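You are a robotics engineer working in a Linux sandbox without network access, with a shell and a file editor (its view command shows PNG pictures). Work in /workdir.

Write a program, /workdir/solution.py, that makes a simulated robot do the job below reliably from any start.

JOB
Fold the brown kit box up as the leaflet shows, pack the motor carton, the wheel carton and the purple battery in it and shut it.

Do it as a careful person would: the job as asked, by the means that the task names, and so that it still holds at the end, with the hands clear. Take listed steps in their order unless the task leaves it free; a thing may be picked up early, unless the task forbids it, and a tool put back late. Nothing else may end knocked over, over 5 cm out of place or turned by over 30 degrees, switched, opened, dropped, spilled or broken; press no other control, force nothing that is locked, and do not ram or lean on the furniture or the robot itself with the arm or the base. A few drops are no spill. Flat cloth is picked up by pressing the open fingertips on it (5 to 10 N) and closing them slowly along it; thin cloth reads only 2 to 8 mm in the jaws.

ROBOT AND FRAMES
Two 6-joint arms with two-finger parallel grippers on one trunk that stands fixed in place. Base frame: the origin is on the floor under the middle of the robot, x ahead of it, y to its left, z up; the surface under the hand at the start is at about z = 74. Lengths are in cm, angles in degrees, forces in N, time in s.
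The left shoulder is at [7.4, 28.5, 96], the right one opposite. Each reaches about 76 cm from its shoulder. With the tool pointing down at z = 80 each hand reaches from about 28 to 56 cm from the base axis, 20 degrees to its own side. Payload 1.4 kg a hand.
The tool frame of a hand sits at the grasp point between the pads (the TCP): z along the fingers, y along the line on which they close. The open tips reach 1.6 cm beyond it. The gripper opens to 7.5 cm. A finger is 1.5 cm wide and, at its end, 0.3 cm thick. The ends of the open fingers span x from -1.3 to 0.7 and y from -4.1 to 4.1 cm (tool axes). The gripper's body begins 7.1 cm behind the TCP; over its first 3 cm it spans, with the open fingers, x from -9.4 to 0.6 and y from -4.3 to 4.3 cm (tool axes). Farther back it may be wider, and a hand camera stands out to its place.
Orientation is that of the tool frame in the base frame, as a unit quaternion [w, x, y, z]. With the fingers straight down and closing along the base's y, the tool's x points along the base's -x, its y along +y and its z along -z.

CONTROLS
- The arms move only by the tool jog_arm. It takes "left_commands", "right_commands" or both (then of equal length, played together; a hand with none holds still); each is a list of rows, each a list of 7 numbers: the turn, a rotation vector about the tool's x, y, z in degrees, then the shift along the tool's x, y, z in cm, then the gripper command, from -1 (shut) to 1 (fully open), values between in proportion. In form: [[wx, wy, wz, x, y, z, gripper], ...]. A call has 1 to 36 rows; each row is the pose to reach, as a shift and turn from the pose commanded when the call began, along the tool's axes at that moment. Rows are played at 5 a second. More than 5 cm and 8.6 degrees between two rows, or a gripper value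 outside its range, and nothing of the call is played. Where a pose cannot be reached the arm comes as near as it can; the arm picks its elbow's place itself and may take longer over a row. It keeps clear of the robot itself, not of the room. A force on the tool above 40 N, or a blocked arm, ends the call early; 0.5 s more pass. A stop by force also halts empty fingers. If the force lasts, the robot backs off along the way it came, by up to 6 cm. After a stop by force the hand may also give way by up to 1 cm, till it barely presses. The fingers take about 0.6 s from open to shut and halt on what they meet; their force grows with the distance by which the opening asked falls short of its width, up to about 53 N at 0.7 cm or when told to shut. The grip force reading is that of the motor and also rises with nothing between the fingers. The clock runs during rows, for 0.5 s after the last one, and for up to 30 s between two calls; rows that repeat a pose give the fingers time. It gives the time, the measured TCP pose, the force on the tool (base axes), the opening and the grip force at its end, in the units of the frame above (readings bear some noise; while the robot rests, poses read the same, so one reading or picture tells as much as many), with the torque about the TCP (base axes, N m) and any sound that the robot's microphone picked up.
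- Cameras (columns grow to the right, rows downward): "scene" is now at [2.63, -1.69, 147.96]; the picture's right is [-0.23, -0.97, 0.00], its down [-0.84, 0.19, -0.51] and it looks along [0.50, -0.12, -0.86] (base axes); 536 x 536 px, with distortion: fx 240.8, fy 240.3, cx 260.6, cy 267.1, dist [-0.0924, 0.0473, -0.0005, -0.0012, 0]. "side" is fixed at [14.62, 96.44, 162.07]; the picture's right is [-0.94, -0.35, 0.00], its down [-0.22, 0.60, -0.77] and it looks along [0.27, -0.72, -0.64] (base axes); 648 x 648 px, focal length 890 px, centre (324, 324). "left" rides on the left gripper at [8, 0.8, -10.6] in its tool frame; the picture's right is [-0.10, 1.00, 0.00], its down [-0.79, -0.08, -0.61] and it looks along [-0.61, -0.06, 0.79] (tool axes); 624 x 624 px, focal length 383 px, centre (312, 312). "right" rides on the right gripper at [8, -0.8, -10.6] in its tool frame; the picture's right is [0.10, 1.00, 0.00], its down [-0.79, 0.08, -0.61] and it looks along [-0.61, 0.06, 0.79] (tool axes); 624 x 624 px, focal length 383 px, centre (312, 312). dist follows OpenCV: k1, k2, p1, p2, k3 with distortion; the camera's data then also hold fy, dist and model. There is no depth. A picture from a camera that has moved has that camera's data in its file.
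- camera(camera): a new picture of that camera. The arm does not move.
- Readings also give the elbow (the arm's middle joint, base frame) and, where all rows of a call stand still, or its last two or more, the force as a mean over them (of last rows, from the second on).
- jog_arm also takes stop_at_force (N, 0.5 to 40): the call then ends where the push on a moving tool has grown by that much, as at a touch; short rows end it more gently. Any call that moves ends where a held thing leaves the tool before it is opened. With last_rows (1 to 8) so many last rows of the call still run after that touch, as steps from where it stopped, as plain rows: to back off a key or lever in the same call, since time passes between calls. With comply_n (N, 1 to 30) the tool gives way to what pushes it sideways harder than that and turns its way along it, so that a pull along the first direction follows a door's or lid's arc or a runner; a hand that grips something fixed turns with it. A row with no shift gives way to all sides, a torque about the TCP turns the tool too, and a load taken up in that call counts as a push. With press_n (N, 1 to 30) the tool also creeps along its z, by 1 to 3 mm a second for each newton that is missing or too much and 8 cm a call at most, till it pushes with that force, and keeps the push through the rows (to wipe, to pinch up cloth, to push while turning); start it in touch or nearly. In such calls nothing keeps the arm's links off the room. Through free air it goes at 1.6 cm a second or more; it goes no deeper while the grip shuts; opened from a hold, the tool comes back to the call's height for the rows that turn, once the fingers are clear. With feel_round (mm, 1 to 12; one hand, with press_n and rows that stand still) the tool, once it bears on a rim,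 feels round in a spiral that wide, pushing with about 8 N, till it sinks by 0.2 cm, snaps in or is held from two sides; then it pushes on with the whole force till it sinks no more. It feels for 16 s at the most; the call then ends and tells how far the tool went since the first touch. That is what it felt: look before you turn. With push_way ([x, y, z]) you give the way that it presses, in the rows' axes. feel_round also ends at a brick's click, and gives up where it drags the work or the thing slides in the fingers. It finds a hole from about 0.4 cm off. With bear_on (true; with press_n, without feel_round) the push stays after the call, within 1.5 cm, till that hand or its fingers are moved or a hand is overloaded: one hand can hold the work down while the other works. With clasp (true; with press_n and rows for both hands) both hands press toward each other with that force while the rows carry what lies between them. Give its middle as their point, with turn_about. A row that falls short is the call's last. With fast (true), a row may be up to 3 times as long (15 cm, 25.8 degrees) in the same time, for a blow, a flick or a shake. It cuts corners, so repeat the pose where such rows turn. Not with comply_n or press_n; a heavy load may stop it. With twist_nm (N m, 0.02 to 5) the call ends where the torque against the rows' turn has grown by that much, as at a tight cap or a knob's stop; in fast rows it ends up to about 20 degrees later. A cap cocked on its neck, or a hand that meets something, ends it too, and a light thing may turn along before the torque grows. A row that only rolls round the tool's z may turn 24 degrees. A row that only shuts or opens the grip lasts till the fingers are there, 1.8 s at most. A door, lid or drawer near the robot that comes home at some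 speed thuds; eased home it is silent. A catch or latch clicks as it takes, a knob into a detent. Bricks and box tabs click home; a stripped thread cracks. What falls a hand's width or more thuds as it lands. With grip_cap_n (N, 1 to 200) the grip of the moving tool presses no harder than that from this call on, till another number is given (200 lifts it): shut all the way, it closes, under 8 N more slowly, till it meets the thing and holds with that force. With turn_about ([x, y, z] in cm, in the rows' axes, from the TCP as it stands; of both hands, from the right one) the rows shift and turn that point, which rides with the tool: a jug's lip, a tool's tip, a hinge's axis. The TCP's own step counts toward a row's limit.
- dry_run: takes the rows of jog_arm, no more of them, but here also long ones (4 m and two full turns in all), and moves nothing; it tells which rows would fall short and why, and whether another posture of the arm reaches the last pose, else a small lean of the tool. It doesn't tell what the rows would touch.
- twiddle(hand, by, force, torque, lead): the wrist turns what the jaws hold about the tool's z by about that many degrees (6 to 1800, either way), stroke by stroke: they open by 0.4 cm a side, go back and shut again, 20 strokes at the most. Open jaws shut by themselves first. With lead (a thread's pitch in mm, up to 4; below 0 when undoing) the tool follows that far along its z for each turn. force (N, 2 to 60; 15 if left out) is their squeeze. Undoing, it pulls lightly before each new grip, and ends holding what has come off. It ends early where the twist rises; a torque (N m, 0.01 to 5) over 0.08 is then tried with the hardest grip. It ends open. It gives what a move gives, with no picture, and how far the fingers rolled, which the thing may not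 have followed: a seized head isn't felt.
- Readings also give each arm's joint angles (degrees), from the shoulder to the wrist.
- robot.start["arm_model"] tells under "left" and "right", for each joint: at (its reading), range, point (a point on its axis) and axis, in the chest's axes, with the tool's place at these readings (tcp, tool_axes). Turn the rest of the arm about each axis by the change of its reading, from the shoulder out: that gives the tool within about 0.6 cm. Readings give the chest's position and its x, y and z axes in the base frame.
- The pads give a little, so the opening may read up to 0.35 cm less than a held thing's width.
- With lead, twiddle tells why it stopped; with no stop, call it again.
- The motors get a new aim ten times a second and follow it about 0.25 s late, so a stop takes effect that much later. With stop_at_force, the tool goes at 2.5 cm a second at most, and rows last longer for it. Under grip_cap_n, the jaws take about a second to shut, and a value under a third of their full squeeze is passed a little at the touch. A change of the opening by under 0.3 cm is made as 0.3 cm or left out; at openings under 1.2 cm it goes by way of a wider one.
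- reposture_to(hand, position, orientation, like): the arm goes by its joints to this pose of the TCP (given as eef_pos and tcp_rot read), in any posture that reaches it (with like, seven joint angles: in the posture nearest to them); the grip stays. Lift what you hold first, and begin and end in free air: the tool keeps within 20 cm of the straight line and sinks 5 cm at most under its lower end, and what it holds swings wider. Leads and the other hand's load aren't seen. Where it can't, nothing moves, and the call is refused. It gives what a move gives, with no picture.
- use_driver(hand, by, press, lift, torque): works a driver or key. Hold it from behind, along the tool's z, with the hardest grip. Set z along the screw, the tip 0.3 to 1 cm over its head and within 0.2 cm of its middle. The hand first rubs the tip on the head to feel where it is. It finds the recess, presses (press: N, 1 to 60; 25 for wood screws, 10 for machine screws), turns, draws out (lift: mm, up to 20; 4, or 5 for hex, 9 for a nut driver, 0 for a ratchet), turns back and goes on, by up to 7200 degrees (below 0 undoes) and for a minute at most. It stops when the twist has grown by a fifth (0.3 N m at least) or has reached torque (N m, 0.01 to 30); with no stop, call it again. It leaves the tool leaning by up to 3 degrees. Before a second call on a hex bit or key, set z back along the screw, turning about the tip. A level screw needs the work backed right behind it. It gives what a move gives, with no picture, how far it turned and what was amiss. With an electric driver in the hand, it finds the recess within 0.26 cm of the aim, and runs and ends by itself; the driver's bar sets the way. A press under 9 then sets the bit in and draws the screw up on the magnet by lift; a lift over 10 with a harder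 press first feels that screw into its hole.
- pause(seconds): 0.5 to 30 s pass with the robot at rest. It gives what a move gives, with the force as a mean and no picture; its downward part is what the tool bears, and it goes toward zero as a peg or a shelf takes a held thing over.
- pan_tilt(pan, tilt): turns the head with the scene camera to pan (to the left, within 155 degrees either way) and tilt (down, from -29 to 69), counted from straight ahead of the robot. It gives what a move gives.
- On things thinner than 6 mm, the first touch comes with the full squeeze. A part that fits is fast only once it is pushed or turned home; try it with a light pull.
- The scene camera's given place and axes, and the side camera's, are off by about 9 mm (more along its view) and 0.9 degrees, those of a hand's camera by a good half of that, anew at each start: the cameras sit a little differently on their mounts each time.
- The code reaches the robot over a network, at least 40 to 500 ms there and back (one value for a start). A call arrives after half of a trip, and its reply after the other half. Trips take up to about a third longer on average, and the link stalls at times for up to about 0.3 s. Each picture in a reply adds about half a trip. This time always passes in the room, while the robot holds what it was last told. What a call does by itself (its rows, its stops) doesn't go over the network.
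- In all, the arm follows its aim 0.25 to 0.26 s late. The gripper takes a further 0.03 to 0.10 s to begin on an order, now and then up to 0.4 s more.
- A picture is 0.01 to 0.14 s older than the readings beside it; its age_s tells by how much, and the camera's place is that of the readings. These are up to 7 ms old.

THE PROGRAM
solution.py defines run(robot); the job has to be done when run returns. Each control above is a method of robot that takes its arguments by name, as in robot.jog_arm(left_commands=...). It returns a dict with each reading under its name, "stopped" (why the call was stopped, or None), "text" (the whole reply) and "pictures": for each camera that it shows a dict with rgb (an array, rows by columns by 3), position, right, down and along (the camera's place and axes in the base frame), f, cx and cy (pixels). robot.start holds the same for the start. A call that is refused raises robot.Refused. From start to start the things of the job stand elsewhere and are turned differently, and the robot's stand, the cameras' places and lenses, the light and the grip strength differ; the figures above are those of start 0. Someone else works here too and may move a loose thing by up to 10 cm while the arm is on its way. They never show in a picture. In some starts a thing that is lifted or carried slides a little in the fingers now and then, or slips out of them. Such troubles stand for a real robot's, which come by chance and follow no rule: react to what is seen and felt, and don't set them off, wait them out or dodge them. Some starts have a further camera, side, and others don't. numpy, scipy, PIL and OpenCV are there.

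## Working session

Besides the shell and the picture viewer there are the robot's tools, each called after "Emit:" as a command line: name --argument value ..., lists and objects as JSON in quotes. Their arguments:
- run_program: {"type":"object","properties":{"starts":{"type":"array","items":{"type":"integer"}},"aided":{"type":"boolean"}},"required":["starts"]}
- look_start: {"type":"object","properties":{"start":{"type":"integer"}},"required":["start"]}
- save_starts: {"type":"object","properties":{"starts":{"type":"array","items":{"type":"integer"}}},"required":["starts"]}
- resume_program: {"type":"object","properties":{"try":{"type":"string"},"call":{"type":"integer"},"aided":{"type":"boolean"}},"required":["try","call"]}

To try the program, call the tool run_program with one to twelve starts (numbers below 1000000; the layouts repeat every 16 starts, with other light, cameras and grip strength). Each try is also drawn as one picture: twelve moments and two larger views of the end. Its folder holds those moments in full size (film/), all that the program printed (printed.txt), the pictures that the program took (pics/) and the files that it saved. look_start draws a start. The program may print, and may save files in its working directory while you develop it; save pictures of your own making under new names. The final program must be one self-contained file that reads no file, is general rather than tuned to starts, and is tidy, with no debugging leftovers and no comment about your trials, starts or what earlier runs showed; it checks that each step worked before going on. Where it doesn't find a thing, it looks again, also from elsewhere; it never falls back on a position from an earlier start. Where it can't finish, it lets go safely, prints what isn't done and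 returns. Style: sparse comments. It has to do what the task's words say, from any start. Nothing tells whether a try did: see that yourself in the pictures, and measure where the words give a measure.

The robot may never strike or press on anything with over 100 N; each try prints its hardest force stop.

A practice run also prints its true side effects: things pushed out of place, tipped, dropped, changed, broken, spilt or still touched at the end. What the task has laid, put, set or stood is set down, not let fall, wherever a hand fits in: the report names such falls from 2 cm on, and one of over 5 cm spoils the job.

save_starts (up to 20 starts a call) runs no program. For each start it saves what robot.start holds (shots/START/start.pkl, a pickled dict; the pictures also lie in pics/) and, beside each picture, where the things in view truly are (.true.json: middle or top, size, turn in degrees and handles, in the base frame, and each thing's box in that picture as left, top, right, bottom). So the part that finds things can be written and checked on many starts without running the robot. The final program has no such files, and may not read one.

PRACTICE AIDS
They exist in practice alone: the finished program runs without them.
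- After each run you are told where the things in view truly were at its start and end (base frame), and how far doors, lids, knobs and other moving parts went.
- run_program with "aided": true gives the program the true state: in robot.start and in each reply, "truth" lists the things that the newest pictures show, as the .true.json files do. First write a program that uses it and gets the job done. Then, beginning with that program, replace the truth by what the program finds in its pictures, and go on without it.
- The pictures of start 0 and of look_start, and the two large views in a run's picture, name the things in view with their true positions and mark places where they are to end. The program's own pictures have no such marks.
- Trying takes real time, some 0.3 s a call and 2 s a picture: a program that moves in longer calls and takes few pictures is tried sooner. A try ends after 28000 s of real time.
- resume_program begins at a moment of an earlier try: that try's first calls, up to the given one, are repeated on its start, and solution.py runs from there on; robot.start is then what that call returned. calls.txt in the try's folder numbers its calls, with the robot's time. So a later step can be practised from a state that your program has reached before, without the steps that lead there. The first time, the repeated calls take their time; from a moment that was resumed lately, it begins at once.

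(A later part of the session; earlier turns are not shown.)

Emit:
run_program --starts '[146,147,151,154,148,156]' --aided true

```text
start 146: the program ran to its end; ended at 395 s after 123 calls; force stops 0; side effects: none; picture: runs/169_start146/film.png
truly, at the start (base frame, cm): brown kit box middle [49.2, 17.0, 74.1], turned 1.0 degrees; motor carton middle [49.7, -8.0, 75.9], turned 0.0 degrees; brown kit box inside top [49.2, 17.2, 74.3], turned 1.0 degrees; wheel carton middle [49.5, -15.5, 75.6], turned 0.0 degrees; purple battery middle [49.3, -23.0, 75.2], turned -5.0 degrees; brown kit box left side middle [37.7, 16.8, 74.1], turned to 0.0 degrees (shut 90.0, open 0.0); brown kit box left back ear middle [37.4, 27.8, 74.1], turned to 0.0 degrees (shut 90.0, open 0.0); brown kit box back wall middle [49.0, 28.1, 74.1], turned to -0.0 degrees (shut 90.0, open 0.0); blue parts tray middle [49.5, -15.5, 74.6], turned -2.0 degrees; brown kit box left front ear middle [37.9, 5.5, 74.1], turned to -0.0 degrees (shut 90.0, open 0.0); brown kit box left lid wing middle [38.2, 38.7, 74.1], turned to 0.0 degrees (shut 90.0, open 0.0); brown kit box front wall middle [49.5, 6.0, 74.1], turned to -0.0 degrees (shut 90.0, open 0.0); brown kit box lid middle [48.7, 38.7, 74.1], turned to 0.0 degrees (shut 90.0, open 0.0); brown kit box inner wall middle [49.6, 0.5, 74.1], turned to 0.0 degrees (shut 90.0, open 0.0); brown kit box wall top middle [49.5, 3.2, 74.1], turned to -0.0 degrees (shut 90.0, open 0.0); brown kit box right side middle [60.8, 17.3, 74.1], turned to 0.0 degrees (shut 90.0, open 0.0)
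truly, at the end (base frame, cm): brown kit box middle [38.2, 16.9, 74.2], turned -5.0 degrees; motor carton middle [54.5, -9.1, 75.9], turned -13.0 degrees; brown kit box inside top [38.2, 17.0, 74.3], turned -5.0 degrees; wheel carton middle [52.6, -16.3, 75.6], turned -13.0 degrees; purple battery middle [50.7, -23.6, 75.2], turned -19.0 degrees; brown kit box inner wall middle [36.6, 0.4, 74.2], turned to 0.0 degrees (shut 90.0, open 0.0); brown kit box wall top middle [36.9, 3.1, 74.2], turned to 0.0 degrees (shut 90.0, open 0.0); brown kit box front wall middle [37.2, 5.8, 74.2], turned to 0.0 degrees (shut 90.0, open 0.0); brown kit box left lid wing middle [29.8, 39.7, 74.2], turned to 0.4 degrees (shut 90.0, open 0.0); brown kit box left front ear middle [25.6, 6.8, 74.2], turned to 0.1 degrees (shut 90.0, open 0.0); brown kit box lid middle [40.2, 38.4, 74.1], turned to 0.0 degrees (shut 90.0, open 0.0); brown kit box left back ear middle [27.7, 28.9, 74.2], turned to 0.3 degrees (shut 90.0, open 0.0); brown kit box back wall middle [39.2, 27.9, 74.1], turned to -0.0 degrees (shut 90.0, open 0.0); brown kit box lid flap middle [41.2, 48.4, 74.2], turned to 0.6 degrees (shut 90.0, open 0.0); brown kit box left side middle [26.7, 17.9, 74.2], turned to 0.3 degrees (shut 90.0, open 0.0); brown kit box right front ear middle [48.6, 4.6, 74.2], turned to 0.2 degrees (shut 90.0, open 0.0)
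truly, parts that move: brown kit box left side turns from 90 (shut) to 0 (open) degrees: 0 at the start, 0 to 0.3 on the way, 0.3 at the end; brown kit box left back ear turns from 90 (shut) to 0 (open) degrees: 0 at the start, 0 to 0.4 on the way, 0.3 at the end; brown kit box back wall turns from 90 (shut) to 0 (open) degrees: -0 at the start, -0 to 0.3 on the way, -0 at the end; brown kit box left front ear turns from 90 (shut) to 0 (open) degrees: -0 at the start, -0 to 0.3 on the way, 0.1 at the end; brown kit box left lid wing turns from 90 (shut) to 0 (open) degrees: 0 at the start, 0 to 0.7 on the way, 0.4 at the end; brown kit box front wall turns from 90 (shut) to 0 (open) degrees: -0 at the start, -0.2 to 0.2 on the way, 0 at the end; brown kit box lid turns from 90 (shut) to 0 (open) degrees: 0 at the start, -0.5 to 0.1 on the way, 0 at the end; brown kit box inner wall turns from 90 (shut) to 0 (open) degrees: 0 at the start, 0 to 0 on the way, 0 at the end

start 147: the program ran to its end; ended at 469 s after 152 calls; force stops 0; side effects: none; picture: runs/169_start147/film.png
truly, at the start (base frame, cm): brown kit box middle [38.3, 10.3, 74.1], turned 4.0 degrees; motor carton middle [39.7, -20.1, 75.9], turned 8.0 degrees; brown kit box inside top [38.3, 10.5, 74.3], turned 4.0 degrees; wheel carton middle [40.4, -27.6, 75.6], turned 8.0 degrees; purple battery middle [41.2, -35.0, 75.2], turned 3.0 degrees; brown kit box left side middle [26.8, 9.6, 74.1], turned to 0.0 degrees (shut 90.0, open 0.0); brown kit box left front ear middle [27.5, -1.6, 74.1], turned to -0.0 degrees (shut 90.0, open 0.0); blue parts tray middle [40.4, -27.6, 74.6], turned 6.0 degrees; brown kit box front wall middle [39.0, -0.7, 74.1], turned to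 -0.0 degrees (shut 90.0, open 0.0); brown kit box left back ear middle [26.1, 20.6, 74.1], turned to 0.0 degrees (shut 90.0, open 0.0); brown kit box wall top middle [39.1, -3.5, 74.1], turned to -0.0 degrees (shut 90.0, open 0.0); brown kit box inner wall middle [39.3, -6.1, 74.1], turned to 0.0 degrees (shut 90.0, open 0.0); brown kit box back wall middle [37.6, 21.4, 74.1], turned to -0.0 degrees (shut 90.0, open 0.0); brown kit box right side middle [49.8, 11.1, 74.1], turned to 0.0 degrees (shut 90.0, open 0.0); brown kit box right front ear middle [50.5, -0.2, 74.1], turned to -0.0 degrees (shut 90.0, open 0.0); brown kit box left lid wing middle [26.4, 31.6, 74.1], turned to 0.0 degrees (shut 90.0, open 0.0)
truly, at the end (base frame, cm): brown kit box middle [39.2, 13.0, 74.1], turned 4.0 degrees; motor carton middle [39.7, -20.1, 75.9], turned 8.0 degrees; brown kit box inside top [39.2, 13.2, 74.3], turned 4.0 degrees; wheel carton middle [40.4, -27.6, 75.6], turned 8.0 degrees; purple battery middle [41.2, -35.0, 75.2], turned 3.0 degrees; brown kit box left front ear middle [28.6, 1.0, 74.2], turned to 0.3 degrees (shut 90.0, open 0.0); brown kit box left lid wing middle [27.1, 34.1, 74.2], turned to 0.3 degrees (shut 90.0, open 0.0); brown kit box wall top middle [40.3, -0.7, 74.2], turned to 0.0 degrees (shut 90.0, open 0.0); brown kit box inner wall middle [40.5, -3.4, 74.2], turned to -0.0 degrees (shut 90.0, open 0.0); brown kit box front wall middle [40.1, 2.0, 74.2], turned to 0.1 degrees (shut 90.0, open 0.0); brown kit box lid middle [37.6, 34.6, 74.1], turned to -0.0 degrees (shut 90.0, open 0.0); brown kit box left back ear middle [26.9, 23.2, 74.2], turned to 0.8 degrees (shut 90.0, open 0.0); brown kit box back wall middle [38.4, 24.1, 74.1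], turned to -0.0 degrees (shut 90.0, open 0.0); brown kit box left side middle [27.7, 12.2, 74.2], turned to 0.2 degrees (shut 90.0, open 0.0); brown kit box lid flap middle [36.9, 44.7, 74.2], turned to 0.4 degrees (shut 90.0, open 0.0); brown kit box right lid wing middle [48.2, 35.7, 74.2], turned to 0.2 degrees (shut 90.0, open 0.0)
truly, parts that move: brown kit box left side turns from 90 (shut) to 0 (open) degrees: 0 at the start, 0 to 0.5 on the way, 0.2 at the end; brown kit box left front ear turns from 90 (shut) to 0 (open) degrees: -0 at the start, -0 to 0.3 on the way, 0.3 at the end; brown kit box front wall turns from 90 (shut) to 0 (open) degrees: -0 at the start, -0 to 0.2 on the way, 0.1 at the end; brown kit box left back ear turns from 90 (shut) to 0 (open) degrees: 0 at the start, 0 to 1.4 on the way, 0.8 at the end; brown kit box wall top turns from 90 (shut) to 0 (open) degrees: -0 at the start, -0 to -0 on the way, 0 at the end; brown kit box inner wall turns from 90 (shut) to 0 (open) degrees: 0 at the start, 0 to 0 on the way, -0 at the end; brown kit box back wall turns from 90 (shut) to 0 (open) degrees: -0 at the start, -0 to 0.3 on the way, -0 at the end; brown kit box right side turns from 90 (shut) to 0 (open) degrees: 0 at the start, 0 to 0.3 on the way, 0.3 at the end

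start 151: the program ran to its end; ended at 477 s after 143 calls; force stops 0; side effects: none; picture: runs/169_start151/film.png
truly, at the start (base frame, cm): brown kit box middle [40.4, 7.0, 74.1], turned -10.0 degrees; motor carton middle [48.2, -26.7, 75.9], turned -36.0 degrees; brown kit box inside top [40.4, 7.2, 74.3], turned -10.0 degrees; wheel carton middle [43.6, -32.7, 75.6], turned -36.0 degrees; purple battery middle [39.0, -38.6, 75.2], turned -41.0 degrees; brown kit box left side middle [29.0, 9.0, 74.1], turned to 0.0 degrees (shut 90.0, open 0.0); brown kit box left front ear middle [27.0, -2.1, 74.1], turned to -0.0 degrees (shut 90.0, open 0.0); brown kit box left back ear middle [30.9, 19.9, 74.1], turned to 0.0 degrees (shut 90.0, open 0.0); brown kit box front wall middle [38.4, -3.9, 74.1], turned to -0.0 degrees (shut 90.0, open 0.0); blue parts tray middle [43.6, -32.7, 74.6], turned -38.0 degrees; brown kit box wall top middle [38.0, -6.6, 74.1], turned to -0.0 degrees (shut 90.0, open 0.0); brown kit box inner wall middle [37.5, -9.2, 74.1], turned to 0.0 degrees (shut 90.0, open 0.0); brown kit box back wall middle [42.3, 17.9, 74.1], turned to -0.0 degrees (shut 90.0, open 0.0); brown kit box right side middle [51.8, 5.0, 74.1], turned to 0.0 degrees (shut 90.0, open 0.0); brown kit box right front ear middle [49.8, -6.0, 74.1], turned to -0.0 degrees (shut 90.0, open 0.0); brown kit box left lid wing middle [33.7, 30.5, 74.1], turned to 0.0 degrees (shut 90.0, open 0.0)
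truly, at the end (base frame, cm): brown kit box middle [38.9, 12.3, 74.1], turned 1.0 degrees; motor carton middle [48.2, -26.7, 75.9], turned -36.0 degrees; brown kit box inside top [38.9, 12.4, 74.3], turned 1.0 degrees; wheel carton middle [43.6, -32.7, 75.6], turned -36.0 degrees; purple battery middle [39.0, -38.6, 75.2], turned -41.0 degrees; brown kit box left front ear middle [27.6, 0.8, 74.2], turned to 0.1 degrees (shut 90.0, open 0.0); brown kit box left lid wing middle [28.0, 34.0, 74.2], turned to 0.5 degrees (shut 90.0, open 0.0); brown kit box wall top middle [39.2, -1.6, 74.2], turned to -0.0 degrees (shut 90.0, open 0.0); brown kit box inner wall middle [39.2, -4.3, 74.2], turned to -0.0 degrees (shut 90.0, open 0.0); brown kit box lid middle [38.6, 33.9, 74.1], turned to 0.0 degrees (shut 90.0, open 0.0); brown kit box front wall middle [39.1, 1.2, 74.2], turned to 0.0 degrees (shut 90.0, open 0.0); brown kit box left back ear middle [27.2, 23.1, 74.2], turned to 0.4 degrees (shut 90.0, open 0.0); brown kit box back wall middle [38.7, 23.3, 74.1], turned to -0.0 degrees (shut 90.0, open 0.0); brown kit box lid flap middle [38.4, 44.0, 74.2], turned to 0.3 degrees (shut 90.0, open 0.0); brown kit box left side middle [27.4, 12.1, 74.2], turned to 0.3 degrees (shut 90.0, open 0.0); brown kit box right lid wing middle [49.1, 34.4, 74.2], turned to 0.1 degrees (shut 90.0, open 0.0)
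truly, parts that move: brown kit box left side turns from 90 (shut) to 0 (open) degrees: 0 at the start, 0 to 0.4 on the way, 0.3 at the end; brown kit box left front ear turns from 90 (shut) to 0 (open) degrees: -0 at the start, -0 to 0.1 on the way, 0.1 at the end; brown kit box left back ear turns from 90 (shut) to 0 (open) degrees: 0 at the start, 0 to 0.4 on the way, 0.4 at the end; brown kit box front wall turns from 90 (shut) to 0 (open) degrees: -0 at the start, -0 to 0.3 on the way, 0 at the end; brown kit box wall top turns from 90 (shut) to 0 (open) degrees: -0 at the start, -0 to -0 on the way, -0 at the end; brown kit box inner wall turns from 90 (shut) to 0 (open) degrees: 0 at the start, 0 to 0 on the way, -0 at the end; brown kit box back wall turns from 90 (shut) to 0 (open) degrees: -0 at the start, -0 to 0.2 on the way, -0 at the end; brown kit box right side turns from 90 (shut) to 0 (open) degrees: 0 at the start, 0 to 0.4 on the way, 0.2 at the end

start 154: the program ran to its end; ended at 413 s after 132 calls; force stops 0; side effects: none; picture: runs/169_start154/film.png
truly, at the start (base frame, cm): brown kit box middle [38.6, 7.5, 74.1], turned -8.0 degrees; motor carton middle [35.8, -18.6, 75.9], turned -16.0 degrees; brown kit box inside top [38.7, 7.7, 74.3], turned -8.0 degrees; wheel carton middle [33.5, -25.8, 75.6], turned -16.0 degrees; purple battery middle [31.2, -32.9, 75.2], turned -21.0 degrees; blue parts tray middle [33.5, -25.8, 74.6], turned -18.0 degrees; brown kit box left side middle [27.2, 9.1, 74.1], turned to 0.0 degrees (shut 90.0, open 0.0); brown kit box inner wall middle [36.4, -8.8, 74.1], turned to 0.0 degrees (shut 90.0, open 0.0); brown kit box left front ear middle [25.7, -2.1, 74.1], turned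 to -0.0 degrees (shut 90.0, open 0.0); brown kit box wall top middle [36.8, -6.2, 74.1], turned to -0.0 degrees (shut 90.0, open 0.0); brown kit box front wall middle [37.1, -3.5, 74.1], turned to -0.0 degrees (shut 90.0, open 0.0); brown kit box left back ear middle [28.7, 20.0, 74.1], turned to 0.0 degrees (shut 90.0, open 0.0); brown kit box back wall middle [40.1, 18.5, 74.1], turned to -0.0 degrees (shut 90.0, open 0.0); brown kit box right front ear middle [48.6, -5.2, 74.1], turned to -0.0 degrees (shut 90.0, open 0.0); brown kit box right side middle [50.1, 6.0, 74.1], turned to 0.0 degrees (shut 90.0, open 0.0); brown kit box left lid wing middle [31.1, 30.7, 74.1], turned to 0.0 degrees (shut 90.0, open 0.0)
truly, at the end (base frame, cm): brown kit box middle [36.5, 13.6, 74.2], turned -5.0 degrees; motor carton middle [35.8, -18.6, 75.9], turned -16.0 degrees; brown kit box inside top [36.6, 13.7, 74.3], turned -5.0 degrees; wheel carton middle [33.5, -25.8, 75.6], turned -16.0 degrees; purple battery middle [31.2, -32.9, 75.2], turned -21.0 degrees; brown kit box left lid wing middle [27.8, 36.3, 74.2], turned to 0.5 degrees (shut 90.0, open 0.0); blue parts tray middle [33.5, -25.8, 74.6], turned -18.0 degrees; brown kit box lid flap middle [39.1, 45.2, 74.2], turned to 0.4 degrees (shut 90.0, open 0.0); brown kit box lid middle [38.3, 35.1, 74.1], turned to 0.0 degrees (shut 90.0, open 0.0); brown kit box left back ear middle [25.9, 25.5, 74.2], turned to 0.2 degrees (shut 90.0, open 0.0); brown kit box back wall middle [37.4, 24.6, 74.2], turned to -0.0 degrees (shut 90.0, open 0.0); brown kit box right lid wing middle [48.8, 34.6, 74.2], turned to 0.4 degrees (shut 90.0, open 0.0); brown kit box left side middle [25.0, 14.5, 74.2], turned to 0.3 degrees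 (shut 90.0, open 0.0); brown kit box right back ear middle [48.9, 23.6, 74.5], turned to 6.5 degrees (shut 90.0, open 0.0); brown kit box inner wall middle [35.2, -2.9, 74.2], turned to -0.0 degrees (shut 90.0, open 0.0); brown kit box wall top middle [35.4, -0.2, 74.2], turned to -0.0 degrees (shut 90.0, open 0.0)
truly, parts that move: brown kit box left side turns from 90 (shut) to 0 (open) degrees: 0 at the start, 0 to 0.4 on the way, 0.3 at the end; brown kit box inner wall turns from 90 (shut) to 0 (open) degrees: 0 at the start, -0.1 to 0 on the way, -0 at the end; brown kit box left front ear turns from 90 (shut) to 0 (open) degrees: -0 at the start, -0.1 to -0 on the way, 0 at the end; brown kit box wall top turns from 90 (shut) to 0 (open) degrees: -0 at the start, -0.1 to -0 on the way, -0 at the end; brown kit box front wall turns from 90 (shut) to 0 (open) degrees: -0 at the start, -0.7 to 0.2 on the way, 0.1 at the end; brown kit box left back ear turns from 90 (shut) to 0 (open) degrees: 0 at the start, 0 to 0.3 on the way, 0.2 at the end; brown kit box back wall turns from 90 (shut) to 0 (open) degrees: -0 at the start, -0.1 to 0.1 on the way, -0 at the end; brown kit box right front ear turns from 90 (shut) to 0 (open) degrees: -0 at the start, -0 to 0.4 on the way, 0.3 at the end

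start 148: the program ran to its end; ended at 471 s after 136 calls; force stops 0; side effects: none; picture: runs/169_start148/film.png
truly, at the start (base frame, cm): brown kit box middle [34.0, 10.4, 74.1], turned -9.0 degrees; motor carton middle [45.7, -20.4, 75.9], turned -107.0 degrees; brown kit box inside top [34.0, 10.6, 74.3], turned -9.0 degrees; wheel carton middle [38.6, -17.9, 75.6], turned -107.0 degrees; purple battery middle [31.5, -15.4, 75.2], turned -112.0 degrees; brown kit box left side middle [22.5, 12.1, 74.1], turned to 0.0 degrees (shut 90.0, open 0.0); brown kit box back wall middle [35.6, 21.3, 74.1], turned to -0.0 degrees (shut 90.0, open 0.0); brown kit box front wall middle [32.3, -0.6, 74.1], turned to -0.0 degrees (shut 90.0, open 0.0); brown kit box left back ear middle [24.2, 23.0, 74.1], turned to 0.0 degrees (shut 90.0, open 0.0); brown kit box right side middle [45.4, 8.6, 74.1], turned to 0.0 degrees (shut 90.0, open 0.0); brown kit box left front ear middle [20.9, 1.0, 74.1], turned to -0.0 degrees (shut 90.0, open 0.0); brown kit box wall top middle [31.9, -3.3, 74.1], turned to -0.0 degrees (shut 90.0, open 0.0); blue parts tray middle [38.6, -17.9, 74.6], turned -109.0 degrees; brown kit box right back ear middle [47.0, 19.5, 74.1], turned to 0.0 degrees (shut 90.0, open 0.0); brown kit box inner wall middle [31.5, -5.9, 74.1], turned to 0.0 degrees (shut 90.0, open 0.0); brown kit box right front ear middle [43.7, -2.5, 74.1], turned to -0.0 degrees (shut 90.0, open 0.0)
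truly, at the end (base frame, cm): brown kit box middle [38.1, 11.7, 74.2], turned 1.0 degrees; motor carton middle [45.7, -20.4, 75.9], turned -107.0 degrees; brown kit box inside top [38.1, 11.9, 74.3], turned 1.0 degrees; wheel carton middle [38.6, -17.9, 75.6], turned -107.0 degrees; purple battery middle [31.5, -15.4, 75.2], turned -112.0 degrees; brown kit box left front ear middle [26.8, 0.2, 74.2], turned to 0.2 degrees (shut 90.0, open 0.0); brown kit box left lid wing middle [27.1, 33.4, 74.2], turned to 0.7 degrees (shut 90.0, open 0.0); brown kit box wall top middle [38.4, -2.1, 74.2], turned to -0.0 degrees (shut 90.0, open 0.0); brown kit box inner wall middle [38.4, -4.8, 74.2], turned to -0.0 degrees (shut 90.0, open 0.0); brown kit box front wall middle [38.3, 0.6, 74.2], turned to 0.1 degrees (shut 90.0, open 0.0); brown kit box lid middle [37.7, 33.3, 74.1], turned to 0.0 degrees (shut 90.0, open 0.0); brown kit box left back ear middle [26.3, 22.5, 74.2], turned to 0.5 degrees (shut 90.0, open 0.0); brown kit box back wall middle [37.9, 22.8, 74.2], turned to -0.0 degrees (shut 90.0, open 0.0); brown kit box left side middle [26.5, 11.5, 74.2], turned to 0.6 degrees (shut 90.0, open 0.0); brown kit box lid flap middle [37.4, 43.4, 74.2], turned to 0.6 degrees (shut 90.0, open 0.0); blue parts tray middle [38.6, -17.9, 74.6], turned -109.0 degrees
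truly, parts that move: brown kit box left side turns from 90 (shut) to 0 (open) degrees: 0 at the start, 0 to 0.6 on the way, 0.6 at the end; brown kit box back wall turns from 90 (shut) to 0 (open) degrees: -0 at the start, -0.1 to 0.2 on the way, -0 at the end; brown kit box front wall turns from 90 (shut) to 0 (open) degrees: -0 at the start, -0 to 0.5 on the way, 0.1 at the end; brown kit box left back ear turns from 90 (shut) to 0 (open) degrees: 0 at the start, 0 to 0.7 on the way, 0.5 at the end; brown kit box right side turns from 90 (shut) to 0 (open) degrees: 0 at the start, 0 to 0.5 on the way, 0.2 at the end; brown kit box left front ear turns from 90 (shut) to 0 (open) degrees: -0 at the start, -0 to 0.2 on the way, 0.2 at the end; brown kit box wall top turns from 90 (shut) to 0 (open) degrees: -0 at the start, -0 to -0 on the way, -0 at the end; brown kit box right back ear turns from 90 (shut) to 0 (open) degrees: 0 at the start, 0 to 1.4 on the way, 0.9 at the end

start 156: the program ran to its end; ended at 435 s after 130 calls; force stops 1, the hardest at 40 N; side effects: none; picture: runs/169_start156/film.png
truly, at the start (base frame, cm): brown kit box middle [35.8, 12.6, 74.1], turned 23.0 degrees; motor carton middle [41.6, -19.6, 75.9], turned -9.0 degrees; brown kit box inside top [35.7, 12.8, 74.3], turned 23.0 degrees; wheel carton middle [40.1, -26.9, 75.6], turned -9.0 degrees; purple battery middle [38.7, -34.3, 75.2], turned -14.0 degrees; brown kit box left side middle [25.1, 8.0, 74.1], turned to 0.0 degrees (shut 90.0, open 0.0); brown kit box left front ear middle [29.6, -2.3, 74.1], turned to -0.0 degrees (shut 90.0, open 0.0); brown kit box left back ear middle [20.8, 18.2, 74.1], turned to 0.0 degrees (shut 90.0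, open 0.0); brown kit box front wall middle [40.2, 2.4, 74.1], turned to -0.0 degrees (shut 90.0, open 0.0); brown kit box back wall middle [31.4, 22.8, 74.1], turned to -0.0 degrees (shut 90.0, open 0.0); blue parts tray middle [40.1, -26.9, 74.6], turned -11.0 degrees; brown kit box wall top middle [41.2, -0.1, 74.1], turned to -0.0 degrees (shut 90.0, open 0.0); brown kit box inner wall middle [42.3, -2.5, 74.1], turned to -0.0 degrees (shut 90.0, open 0.0); brown kit box right side middle [46.4, 17.2, 74.1], turned to 0.0 degrees (shut 90.0, open 0.0); brown kit box left lid wing middle [17.4, 28.6, 74.1], turned to 0.0 degrees (shut 90.0, open 0.0); brown kit box lid middle [27.2, 32.5, 74.1], turned to -0.0 degrees (shut 90.0, open 0.0)
truly, at the end (base frame, cm): brown kit box middle [40.7, 12.5, 74.2], turned 5.0 degrees; motor carton middle [41.6, -19.6, 75.9], turned -9.0 degrees; brown kit box inside top [40.7, 12.7, 74.3], turned 5.0 degrees; wheel carton middle [40.1, -26.9, 75.6], turned -9.0 degrees; purple battery middle [38.7, -34.3, 75.2], turned -14.0 degrees; brown kit box left lid wing middle [28.4, 33.5, 74.2], turned to 0.4 degrees (shut 90.0, open 0.0); brown kit box lid flap middle [38.2, 44.1, 74.2], turned to 0.6 degrees (shut 90.0, open 0.0); blue parts tray middle [40.1, -26.9, 74.6], turned -11.0 degrees; brown kit box lid middle [39.0, 34.1, 74.1], turned to 0.0 degrees (shut 90.0, open 0.0); brown kit box left back ear middle [28.3, 22.5, 74.2], turned to 0.6 degrees (shut 90.0, open 0.0); brown kit box back wall middle [39.8, 23.5, 74.2], turned to -0.0 degrees (shut 90.0, open 0.0); brown kit box right lid wing middle [49.5, 35.2, 74.2], turned to 0.8 degrees (shut 90.0, open 0.0); brown kit box right back ear middle [51.3, 24.4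, 74.2], turned to 0.5 degrees (shut 90.0, open 0.0); brown kit box left side middle [29.2, 11.6, 74.2], turned to 0.3 degrees (shut 90.0, open 0.0); brown kit box inner wall middle [42.1, -4.0, 74.2], turned to 0.0 degrees (shut 90.0, open 0.0); brown kit box left front ear middle [30.1, 0.4, 74.2], turned to 0.4 degrees (shut 90.0, open 0.0)
truly, parts that move: brown kit box left side turns from 90 (shut) to 0 (open) degrees: 0 at the start, 0 to 0.4 on the way, 0.3 at the end; brown kit box left front ear turns from 90 (shut) to 0 (open) degrees: -0 at the start, -0 to 0.5 on the way, 0.4 at the end; brown kit box left back ear turns from 90 (shut) to 0 (open) degrees: 0 at the start, 0 to 0.8 on the way, 0.6 at the end; brown kit box front wall turns from 90 (shut) to 0 (open) degrees: -0 at the start, -0 to 0.3 on the way, 0 at the end; brown kit box back wall turns from 90 (shut) to 0 (open) degrees: -0 at the start, -0 to 0.4 on the way, -0 at the end; brown kit box wall top turns from 90 (shut) to 0 (open) degrees: -0 at the start, -0 to -0 on the way, -0 at the end; brown kit box inner wall turns from 90 (shut) to 0 (open) degrees: -0 at the start, -0 to -0 on the way, 0 at the end; brown kit box right side turns from 90 (shut) to 0 (open) degrees: 0 at the start, 0 to 0.3 on the way, 0.3 at the end
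```

```bash
cd /workdir && for n in 146 147 151 154 148 156; do echo "== $n"; cut -c1-150 runs/169_start$n/out.txt | grep -v "^left\|^right\|^edge\|dragged\|^gauge\|^peak"; done
```

```text
== 146
pre [49.2 16.9  0.7] middle [49.1 24.3] 26.0 62.5 tray [49.5, -15.5]
pre [42.2 18.5 27.2] middle [38.8 25.1] 26.0 62.5 tray [49.5, -15.5]
pre [42.8 19.9 46.6] middle [37.4 24.9] 26.0 62.5 tray [49.5, -15.5]
pre [43.7 20.1 57.6] middle [37.5 24. ] 26.0 63.0 tray [49.5, -15.5]
pre [43.7 20.1 57.6] middle [37.5 24.1] 26.0 62.5 tray [49.5, -15.5]
pre [42.8 24.  78.1] middle [35.5 25.6] 26.0 63.0 tray [49.5, -15.5]
pre [43.5 24.8 90.5] middle [36.1 24.7] 26.0 63.0 tray [49.5, -15.5]
pre [ 44.   27.6 112.4] middle [37.1 24.8] 26.0 62.5 tray [49.5, -15.5]
pre [ 41.3  30.5 144.8] middle [37.  24.4] 26.0 62.5 tray [49.5, -15.5]
pre [ 37.9  32.1 169.7] middle [36.5 24.8] 25.75 62.5 tray [49.5, -15.5]
pre [  37.1   26.6 -174.8] middle [37.8 19.2] 26.0 62.5 tray [51.5, -16.2]
=== real survey
scene [  37.08   26.58 -174.76] [38.5 15.5  0. ]
scene [  33.45   29.42 -149.44] [38.5 16.5  0. ]
scene [  31.31   27.95 -122.73] [38.5 16.5  0. ]
scene [  31.08   25.22 -102.34] [38.5 16.5  0. ]
scene [ 31.9   21.81 -69.53] [38.5 16.5  0. ]
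scene [ 34.17  18.28 -34.61] [38.5 16.5  0. ]
scene [37.   17.07 -7.8 ] [38.5 16.5  0. ]
## 111 drag [38.5 18.5  0. ]
[123 394s] look q 1.29 at [37.6 18.4 -3.1] moved [-0.9 -0.1 -3.1] 
## 123 start far side
== 147
pre [37.9 10.2  3.5] middle [37.4 17.6] 20.5 58.5 tray [40.4, -27.6]
pre [36.3 12.3 17.4] middle [34.1 19.4] 20.5 58.0 tray [40.4, -27.6]
pre [36.2 13.6 24.8] middle [33.1 20.3] 20.5 58.5 tray [40.4, -27.6]
pre [36.4 14.6 30.9] middle [32.6 21. ] 20.5 59.0 tray [40.4, -27.6]
pre [36.6 15.3 35. ] middle [32.3 21.3] 20.5 59.0 tray [40.4, -27.6]
pre [36.8 15.9 37.6] middle [32.3 21.8] 20.5 59.0 tray [40.4, -27.6]
pre [36.9 16.3 39. ] middle [32.2 22. ] 20.5 59.0 tray [40.4, -27.6]
pre [37.  16.8 40.5] middle [32.2 22.4] 20.5 59.0 tray [40.4, -27.6]
pre [37.1 17.1 42. ] middle [32.2 22.6] 20.5 59.0 tray [40.4, -27.6]
pre [37.1 17.4 43.5] middle [32.1 22.7] 20.5 59.0 tray [40.4, -27.6]
pre [37.2 17.6 44.7] middle [32.  22.9] 20.5 59.0 tray [40.4, -27.6]
pre [37.2 17.9 45.9] middle [31.9 23. ] 20.5 59.0 tray [40.4, -27.6]
pre [36.7 17.7 64.1] middle [30.  20.9] 20.5 59.0 tray [40.4, -27.6]
pre [36.6 20.7 84.6] middle [29.2 21.4] 20.5 59.5 tray [40.4, -27.6]
=== real survey
scene [ 37.16  22.33 100.91] [38.5 12.   0. ]
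scene [37.04 15.63 74.07] [38.5 12.   0. ]
scene [35.62 12.25 56.8 ] [38.5 12.   0. ]
   !! 88 right hand out of reach, approached as far as the arm can: row 20 (row 20: the arm would meet the robot's body; short by 1.0 cm and 3.0 degre
   !! 89 right hand out of reach, approached as far as the arm can: row 1 (row 1: the arm would meet the robot's body; short by 0.6 cm and 2.0 degrees
   !! 90 right hand out of reach, approached as far as the arm can: row 1 (row 1: the arm would meet the robot's body; short by 0.5 cm and 2.0 degrees
survey: a move fell short
scene [34.31 10.67 45.55] [38.5 12.   0. ]
   !! 97 right hand out of reach, approached as far as the arm can: row 21 (row 21: the arm would meet the robot's body; short by 0.5 cm and 0.0 degre
   !! 98 right hand out of reach, approached as far as the arm can: row 1 (row 1: the arm would meet the robot's body; short by 0.6 cm and 0.0 degrees
scene [32.94 11.16 29.39] [38.5 12.   0. ]
scene [38.31 12.9  11.79] [38.5 12.   0. ]
scene [38.66 12.59  8.23] [38.5 12.   0. ]
## 141 drag [38.5 12.   0. ]
[152 468s] look q 1.32 at [39.  11.8  2.7] moved [ 0.5 -0.2  2.7] 
## 152 start far side
== 151
pre [42.1  7.1 -9.8] middle [43.4 14.4] 22.5 61.5 tray [43.6, -32.7]
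   !! 5 left hand out of reach, approached as far as the arm can: row 33 (row 33: the arm would meet the robot's body; short by 0.5 cm and 0.0 degrees
pre [38.2  8.6  8.7] middle [37.1 15.9] 22.5 61.5 tray [43.6, -32.7]
pre [39.4  9.5 25.1] middle [36.2 16.2] 22.5 61.5 tray [43.6, -32.7]
pre [39.2 10.5 31.3] middle [35.3 16.8] 22.5 61.5 tray [43.6, -32.7]
pre [38.8 11.1 36.1] middle [34.4 17.1] 22.5 61.5 tray [43.6, -32.7]
pre [38.6 11.4 40.7] middle [33.8 17.1] 22.5 61.5 tray [43.6, -32.7]
pre [38.7 11.5 41.4] middle [33.8 17.1] 22.5 61.5 tray [43.6, -32.7]
pre [38.6 11.5 42.2] middle [33.7 17. ] 22.5 61.5 tray [43.6, -32.7]
pre [38.6 11.6 42.7] middle [33.6 17. ] 22.5 61.5 tray [43.6, -32.7]
pre [38.6 11.6 43.2] middle [33.6 17. ] 22.5 61.5 tray [43.6, -32.7]
pre [38.6 11.6 43.9] middle [33.5 16.9] 22.5 61.5 tray [43.6, -32.7]
pre [38.6 11.7 44.6] middle [33.4 17. ] 22.5 61.5 tray [43.6, -32.7]
pre [38.7 11.7 45.4] middle [33.4 16.9] 22.5 61.5 tray [43.6, -32.7]
pre [39.3 13.4 67.6] middle [32.5 16.3] 22.5 61.5 tray [43.6, -32.7]
=== real survey
scene [40.74 15.34 84.52] [38.5 12.   0. ]
scene [38.79 14.62 57.83] [38.5 12.   0. ]
scene [34.08 12.9  44.01] [38.5 12.   0. ]
scene [39.32 13.47 27.79] [38.5 12.   0. ]
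scene [39.05 13.35 13.05] [38.5 12.   0. ]
scene [38.84 12.81  6.74] [38.5 12.   0. ]
## 131 drag [38.5 12.   0. ]
[143 476s] look q 1.36 at [39.  11.9  1.2] moved [ 0.5 -0.1  1.2] 
## 143 start far side
== 154
pre [38.9  6.  -7.8] middle [39.9 13.3] 21.0 56.5 tray [33.5, -25.8]
   !! 5 right hand out of reach, approached as far as the arm can: row 29 (row 29: the arm would meet the robot's body; short by 1.1 cm and 0.0 degree
pre [ 32.6   9.5 -20.7] middle [35.2 16.4] 21.0 56.5 tray [33.5, -25.8]
   !! 13 right hand out of reach, approached as far as the arm can: row 21 (row 21: the arm would meet the robot's body; short by 0.6 cm and 0.0 degre
   !! 14 right hand out of reach, approached as far as the arm can: row 1 (row 1: the arm would meet the robot's body; short by 1.4 cm and 4.0 degrees
pre [ 31.    9.5 -27.3] middle [34.4 16.1] 21.0 56.5 tray [33.5, -25.8]
   !! 22 right hand out of reach, approached as far as the arm can: row 22 (row 22: the arm would meet the robot's body; short by 1.0 cm and 0.0 degre
pre [ 29.4   9.4 -34.3] middle [33.6 15.5] 21.0 56.5 tray [33.5, -25.8]
pre [ 27.9   9.3 -40.6] middle [32.7 14.9] 21.0 56.5 tray [33.5, -25.8]
pre [ 27.4   9.1 -43.4] middle [32.5 14.5] 21.0 56.5 tray [33.5, -25.8]
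pre [ 27.4   9.1 -43.8] middle [32.5 14.4] 21.0 56.5 tray [33.5, -25.8]
pre [ 27.4   8.9 -44.5] middle [32.6 14.2] 21.0 56.5 tray [33.5, -25.8]
pre [ 27.5   8.8 -45.6] middle [32.8 13.9] 21.0 56.5 tray [33.5, -25.8]
pre [ 26.   10.7 -51.8] middle [31.8 15.3] 21.0 57.0 tray [33.5, -25.8]
pre [ 24.2  11.5 -62.4] middle [30.7 15. ] 21.0 57.0 tray [33.5, -25.8]
pre [ 24.2  11.6 -63.8] middle [30.9 14.9] 21.0 57.0 tray [33.5, -25.8]
pre [ 24.3  11.6 -65. ] middle [31.  14.7] 21.0 57.0 tray [33.5, -25.8]
pre [ 25.3  10.2 -71.5] middle [32.4 12.6] 21.0 59.0 tray [33.5, -25.8]
=== real survey
scene [ 25.37  10.47 -72.05] [38.5 12.   0. ]
scene [ 25.85  14.78 -40.38] [38.5 12.   0. ]
scene [ 31.77  12.53 -20.08] [38.5 12.   0. ]
scene [35.34 12.   -8.03] [38.5 12.   0. ]
scene [36.98 12.03 -5.02] None
## 132 start far side
== 148
pre [36.3 11.6 -7.7] middle [37.3 19. ] 22.75 58.5 tray [38.6, -17.9]
pre [35.3 13.7  9.7] middle [34. 21.] 23.0 58.5 tray [38.6, -17.9]
pre [36.  15.2 21.5] middle [33.3 22. ] 23.0 58.5 tray [38.6, -17.9]
pre [36.8 17.  32.3] middle [32.8 23.2] 23.0 58.5 tray [38.6, -17.9]
pre [37.1 17.8 40. ] middle [32.3 23.5] 22.75 58.5 tray [38.6, -17.9]
pre [37.1 18.  40.6] middle [32.3 23.6] 23.0 58.5 tray [38.6, -17.9]
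pre [37.3 18.1 41.2] middle [32.5 23.6] 23.0 58.5 tray [38.6, -17.9]
pre [37.4 18.2 41.8] middle [32.5 23.7] 22.75 58.5 tray [38.6, -17.9]
pre [37.5 18.3 42.7] middle [32.5 23.7] 23.0 58.5 tray [38.6, -17.9]
pre [37.8 18.5 43. ] middle [32.8 23.9] 23.0 58.5 tray [38.6, -17.9]
pre [37.9 18.6 43.5] middle [32.8 23.9] 23.0 58.5 tray [38.6, -17.9]
pre [37.9 18.6 44.2] middle [32.7 23.9] 23.0 58.5 tray [38.6, -17.9]
pre [38.1 18.8 44.7] middle [32.9 24. ] 23.0 58.5 tray [38.6, -17.9]
pre [38.  18.7 45.3] middle [32.7 23.9] 23.0 58.5 tray [38.6, -17.9]
=== real survey
scene [37.85 19.71 67.64] [38.5 13.   0. ]
scene [35.16 14.84 47.97] [38.5 13.   0. ]
   !! 82 right hand out of reach, approached as far as the arm can: row 22 (row 22: the arm would meet the robot's body; short by 1.0 cm and 0.0 degre
scene [33.44 14.84 23.55] [38.5 13.   0. ]
scene [38.88 13.96  9.61] [38.5 13.   0. ]
scene [39.09 13.53  5.76] None
## 125 drag [37.  12.5  0. ]
[136 470s] look q 1.36 at [37.6 12.1  1.9] moved [ 0.6 -0.4  1.9] 
## 136 start far side
== 156
pre [34.7 11.9 23. ] middle [31.8 18.7] 20.25 59.0 tray [40.1, -26.9]
pre [35.3 15.  37.3] middle [30.8 20.9] 20.25 59.0 tray [40.1, -26.9]
pre [35.9 15.8 43.1] middle [30.9 21.2] 20.25 59.0 tray [40.1, -26.9]
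   !! 15 stopped in row 20 (left hand): the force on the tool passed its limit at 40 N (the readings are from after the stop); the commanded pose is n
pre stopped in row 20 (left hand): the force on the tool passed its limit at 40 N (the readings are from after the stop); the commanded pose is now th
pre [36.1 16.  45.5] middle [30.9 21.2] 20.25 59.0 tray [40.1, -26.9]
pre [36.3 17.9 69.7] middle [29.4 20.4] 20.25 59.0 tray [40.1, -26.9]
pre [36.3 17.9 69.7] middle [29.4 20.4] 20.25 59.0 tray [40.1, -26.9]
pre [36.8 20.4 97.5] middle [29.5 19.4] 20.25 59.0 tray [40.1, -26.9]
pre [ 36.3  24.4 122.8] middle [30.1 20.4] 20.25 59.0 tray [40.1, -26.9]
pre [ 32.6  25.4 153.1] middle [29.3 18.8] 20.25 59.0 tray [40.1, -26.9]
pre [ 39.2  25.8 172.3] middle [38.2 18.5] 20.25 59.0 tray [40.1, -26.9]
=== real survey
scene [ 39.24  25.85 172.31] [38.5 12.   0. ]
scene [ 35.85  22.73 146.88] [38.5 12.   0. ]
scene [ 36.64  19.46 125.86] [38.5 12.   0. ]
scene [ 37.18  18.48 107.67] [38.5 12.   0. ]
scene [39.13 14.46 99.91] [38.5 12.   0. ]
scene [38.32 14.12 82.94] [38.5 12.   0. ]
scene [37.62 12.63 72.22] [38.5 12.   0. ]
scene [36.95 11.12 62.39] [38.5 12.   0. ]
   !! 86 right hand out of reach, approached as far as the arm can: row 23 (row 23: the arm would meet the robot's body; short by 0.7 cm and 1.0 degre
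   !! 87 right hand out of reach, approached as far as the arm can: row 1 (row 1: the arm would meet the robot's body; short by 0.6 cm and 1.0 degrees
scene [35.44 12.5  44.24] [38.5 12.   0. ]
scene [39.97 12.13 17.08] [38.5 12.   0. ]
scene [39.73 11.72  4.28] None
## 130 start far side
```

```bash
cd /workdir && ls && wc -l dev/*.py && cat mk.py && cat fin.py && cat mocks.sh
```

```text
dev
dev_bak_157
fin.py
final.py
mk.py
mocks.sh
o.sh
pics
runs
s.sh
shots
show.sh
solution.py
start0
tmp
    17 dev/an1.py
    23 dev/an2.py
   154 dev/base.py
    61 dev/base0.py
   306 dev/body.py
    12 dev/calls.py
    22 dev/coll.py
   186 dev/debug.py
    25 dev/e1.py
    25 dev/e10.py
    29 dev/e11.py
    17 dev/e12.py
     2 dev/e13.py
    34 dev/e14.py
    38 dev/e15.py
    34 dev/e16.py
    13 dev/e17.py
    40 dev/e18.py
    49 dev/e19.py
    23 dev/e2.py
    51 dev/e20.py
    52 dev/e21.py
    52 dev/e22.py
    41 dev/e23.py
    46 dev/e24.py
    48 dev/e25.py
    59 dev/e26.py
    64 dev/e27.py
    59 dev/e28.py
    51 dev/e29.py
    18 dev/e3.py
    26 dev/e30.py
    62 dev/e31.py
    19 dev/e32.py
     6 dev/e33.py
     6 dev/e34.py
    24 dev/e35.py
    10 dev/e36.py
    17 dev/e37.py
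    10 dev/e38.py
    11 dev/e39.py
    34 dev/e4.py
     4 dev/e40.py
     5 dev/e41.py
    17 dev/e42.py
     3 dev/e43.py
     5 dev/e44.py
     3 dev/e45.py
     8 dev/e46.py
     9 dev/e47.py
     6 dev/e48.py
     5 dev/e49.py
    33 dev/e5.py
     5 dev/e50.py
     7 dev/e51.py
     4 dev/e52.py
    12 dev/e53.py
     3 dev/e54.py
     3 dev/e55.py
    19 dev/e56.py
     3 dev/e57.py
    24 dev/e58.py
    20 dev/e59.py
    33 dev/e6.py
    23 dev/e60.py
    15 dev/e61.py
    24 dev/e62.py
     3 dev/e63.py
    10 dev/e64.py
    14 dev/e65.py
    13 dev/e66.py
    15 dev/e67.py
    11 dev/e68.py
    21 dev/e69.py
    26 dev/e7.py
    19 dev/e70.py
    20 dev/e71.py
    26 dev/e72.py
     3 dev/e73.py
     3 dev/e74.py
    11 dev/e75.py
     3 dev/e76.py
    18 dev/e77.py
    28 dev/e78.py
    21 dev/e79.py
    28 dev/e8.py
    34 dev/e9.py
    25 dev/end.py
    21 dev/geo.py
   108 dev/item.py
   657 dev/job.py
   111 dev/kin.py
    18 dev/kin_test.py
    61 dev/lib.py
   196 dev/look.py
    89 dev/main.py
    67 dev/mock.py
    90 dev/model.py
    16 dev/mont.py
   117 dev/pack.py
   184 dev/see.py
   249 dev/sight.py
  4505 total
#!/usr/bin/env python3
# mk.py exp.py [run checkpoint]
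import sys, base64, zlib, glob, os, pickle
mods=[m for m in ('kin','model','see','body','sight','look','item','job','pack','main','debug') if os.path.exists(f'/workdir/dev/{m}.py')]
s=''.join(open(f'/workdir/dev/{m}.py').read() for m in mods)+'\n\n'+open(f'/workdir/dev/{sys.argv[1]}.py').read()
if len(sys.argv)>2:
    d=sorted(glob.glob(f'/workdir/runs/{sys.argv[2]}*'))[0]; k=sys.argv[3]; raw=open(f'{d}/cp_{k}.pkl','rb').read() if os.path.exists(f'{d}/cp_{k}.pkl') else pickle.load(open(f'{d}/cps.pkl','rb'))[int(k) if k.isdigit() else k]
    if raw[:1]==b'x': raw=zlib.decompress(raw)
    n=int(d.split('start')[1])
    s+=f'\nSAVED={base64.b64encode(zlib.compress(raw))!r}\nHAS_SIDE={os.path.exists(d+"/pics/000_side.png") or os.path.exists(f"/workdir/shots/{n}/pics/000_side.png")}\n'
    print('resume',os.path.basename(d),pickle.loads(raw)['calls'])
open('/workdir/solution.py','w').write(s)
#!/usr/bin/env python3
import re, ast
HEAD = '''"""Folds the kit box, packs the two cartons and the battery in it, and shuts it.

The flat blank is found with the head camera and slid to where both hands reach it; there it also serves to calibrate
the arms and cameras. From then on a model of the box is fitted to new pictures after every step, and the next step is
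chosen from what they show, so that one that has failed is done again. Units: cm, degrees, N.
"""
'''
TITLES = dict(model='The kit box in its own frame: u across, v towards the lid, w up, from the middle of the floor\'s underside', see='Edges in pictures', body='Moving the arms',
              sight='Finding the blank and calibrating', look='Reading the folds', item='Seeing the things to pack', job='Folding', pack='Packing', main='Choosing the steps')
out = HEAD
for m in 'kin model see body sight look item job pack main end'.split():
    t = ''.join(l for l in open(f'/workdir/dev/{m}.py') if '#DEV' not in l).strip('\n')
    if m == 'model': t = t.split('\n', 1)[1]
    out += ('' if m == 'kin' else '\n\n') + (f'# ---- {TITLES[m]}\n\n' if m in TITLES else '') + t + '\n'
out = re.sub(r'\n{4,}', '\n\n\n', out)
tree = ast.parse(out)
open('/workdir/solution.py', 'w').write(out); open('/workdir/final.py', 'w').write(out)
import builtins, symtable
top = symtable.symtable(out, 'f', 'exec'); defined = {s.get_name() for s in top.get_symbols() if s.is_assigned() or s.is_imported() or s.is_namespace()}
used = set()
def walk(t):
    for s in t.get_symbols():
        if s.is_referenced() and (s.is_global() or t is top): used.add(s.get_name())
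    for c in t.get_children(): walk(c)
walk(top)
print('undefined', used - defined - set(dir(builtins)), 'unused', defined - used, 'lines', out.count('\n'), 'longest', max(map(len, out.split('\n'))))
attrs = {n.attr for n in ast.walk(tree) if isinstance(n, ast.Attribute) and isinstance(n.ctx, ast.Load)}
print('unused methods', [f.name for c in tree.body if isinstance(c, ast.ClassDef) for f in c.body if isinstance(f, ast.FunctionDef) and f.name not in attrs and f.name[:2] != '__'])
#!/bin/bash
one() { n=$1; { echo -n "== $n "; OMP_NUM_THREADS=1 OPENBLAS_NUM_THREADS=1 python3 dev/mock.py $n 2>&1 | cut -c1-150; grep -o 'wing place.*\]\|wing room.*' tmp/mock$n/out.txt | uniq | tr '\n' ';'; echo; } | sed 's/arms.sent.plate.table.joint.endlag.items//' > tmp/m_$n.txt; }
export -f one; L=${@:-0 1 2 3 4 5 6 7 8 9 10 11 12 13 14 15}
cp solution.py tmp/sol_mock.py; export SOL=/workdir/tmp/sol_mock.py
echo $L | tr ' ' '\n' | xargs -P 2 -I{} bash -c 'one {}'
for n in $L; do cat tmp/m_$n.txt; done > tmp/m.txt; grep -v '  near' tmp/m.txt | cut -c1-230
```

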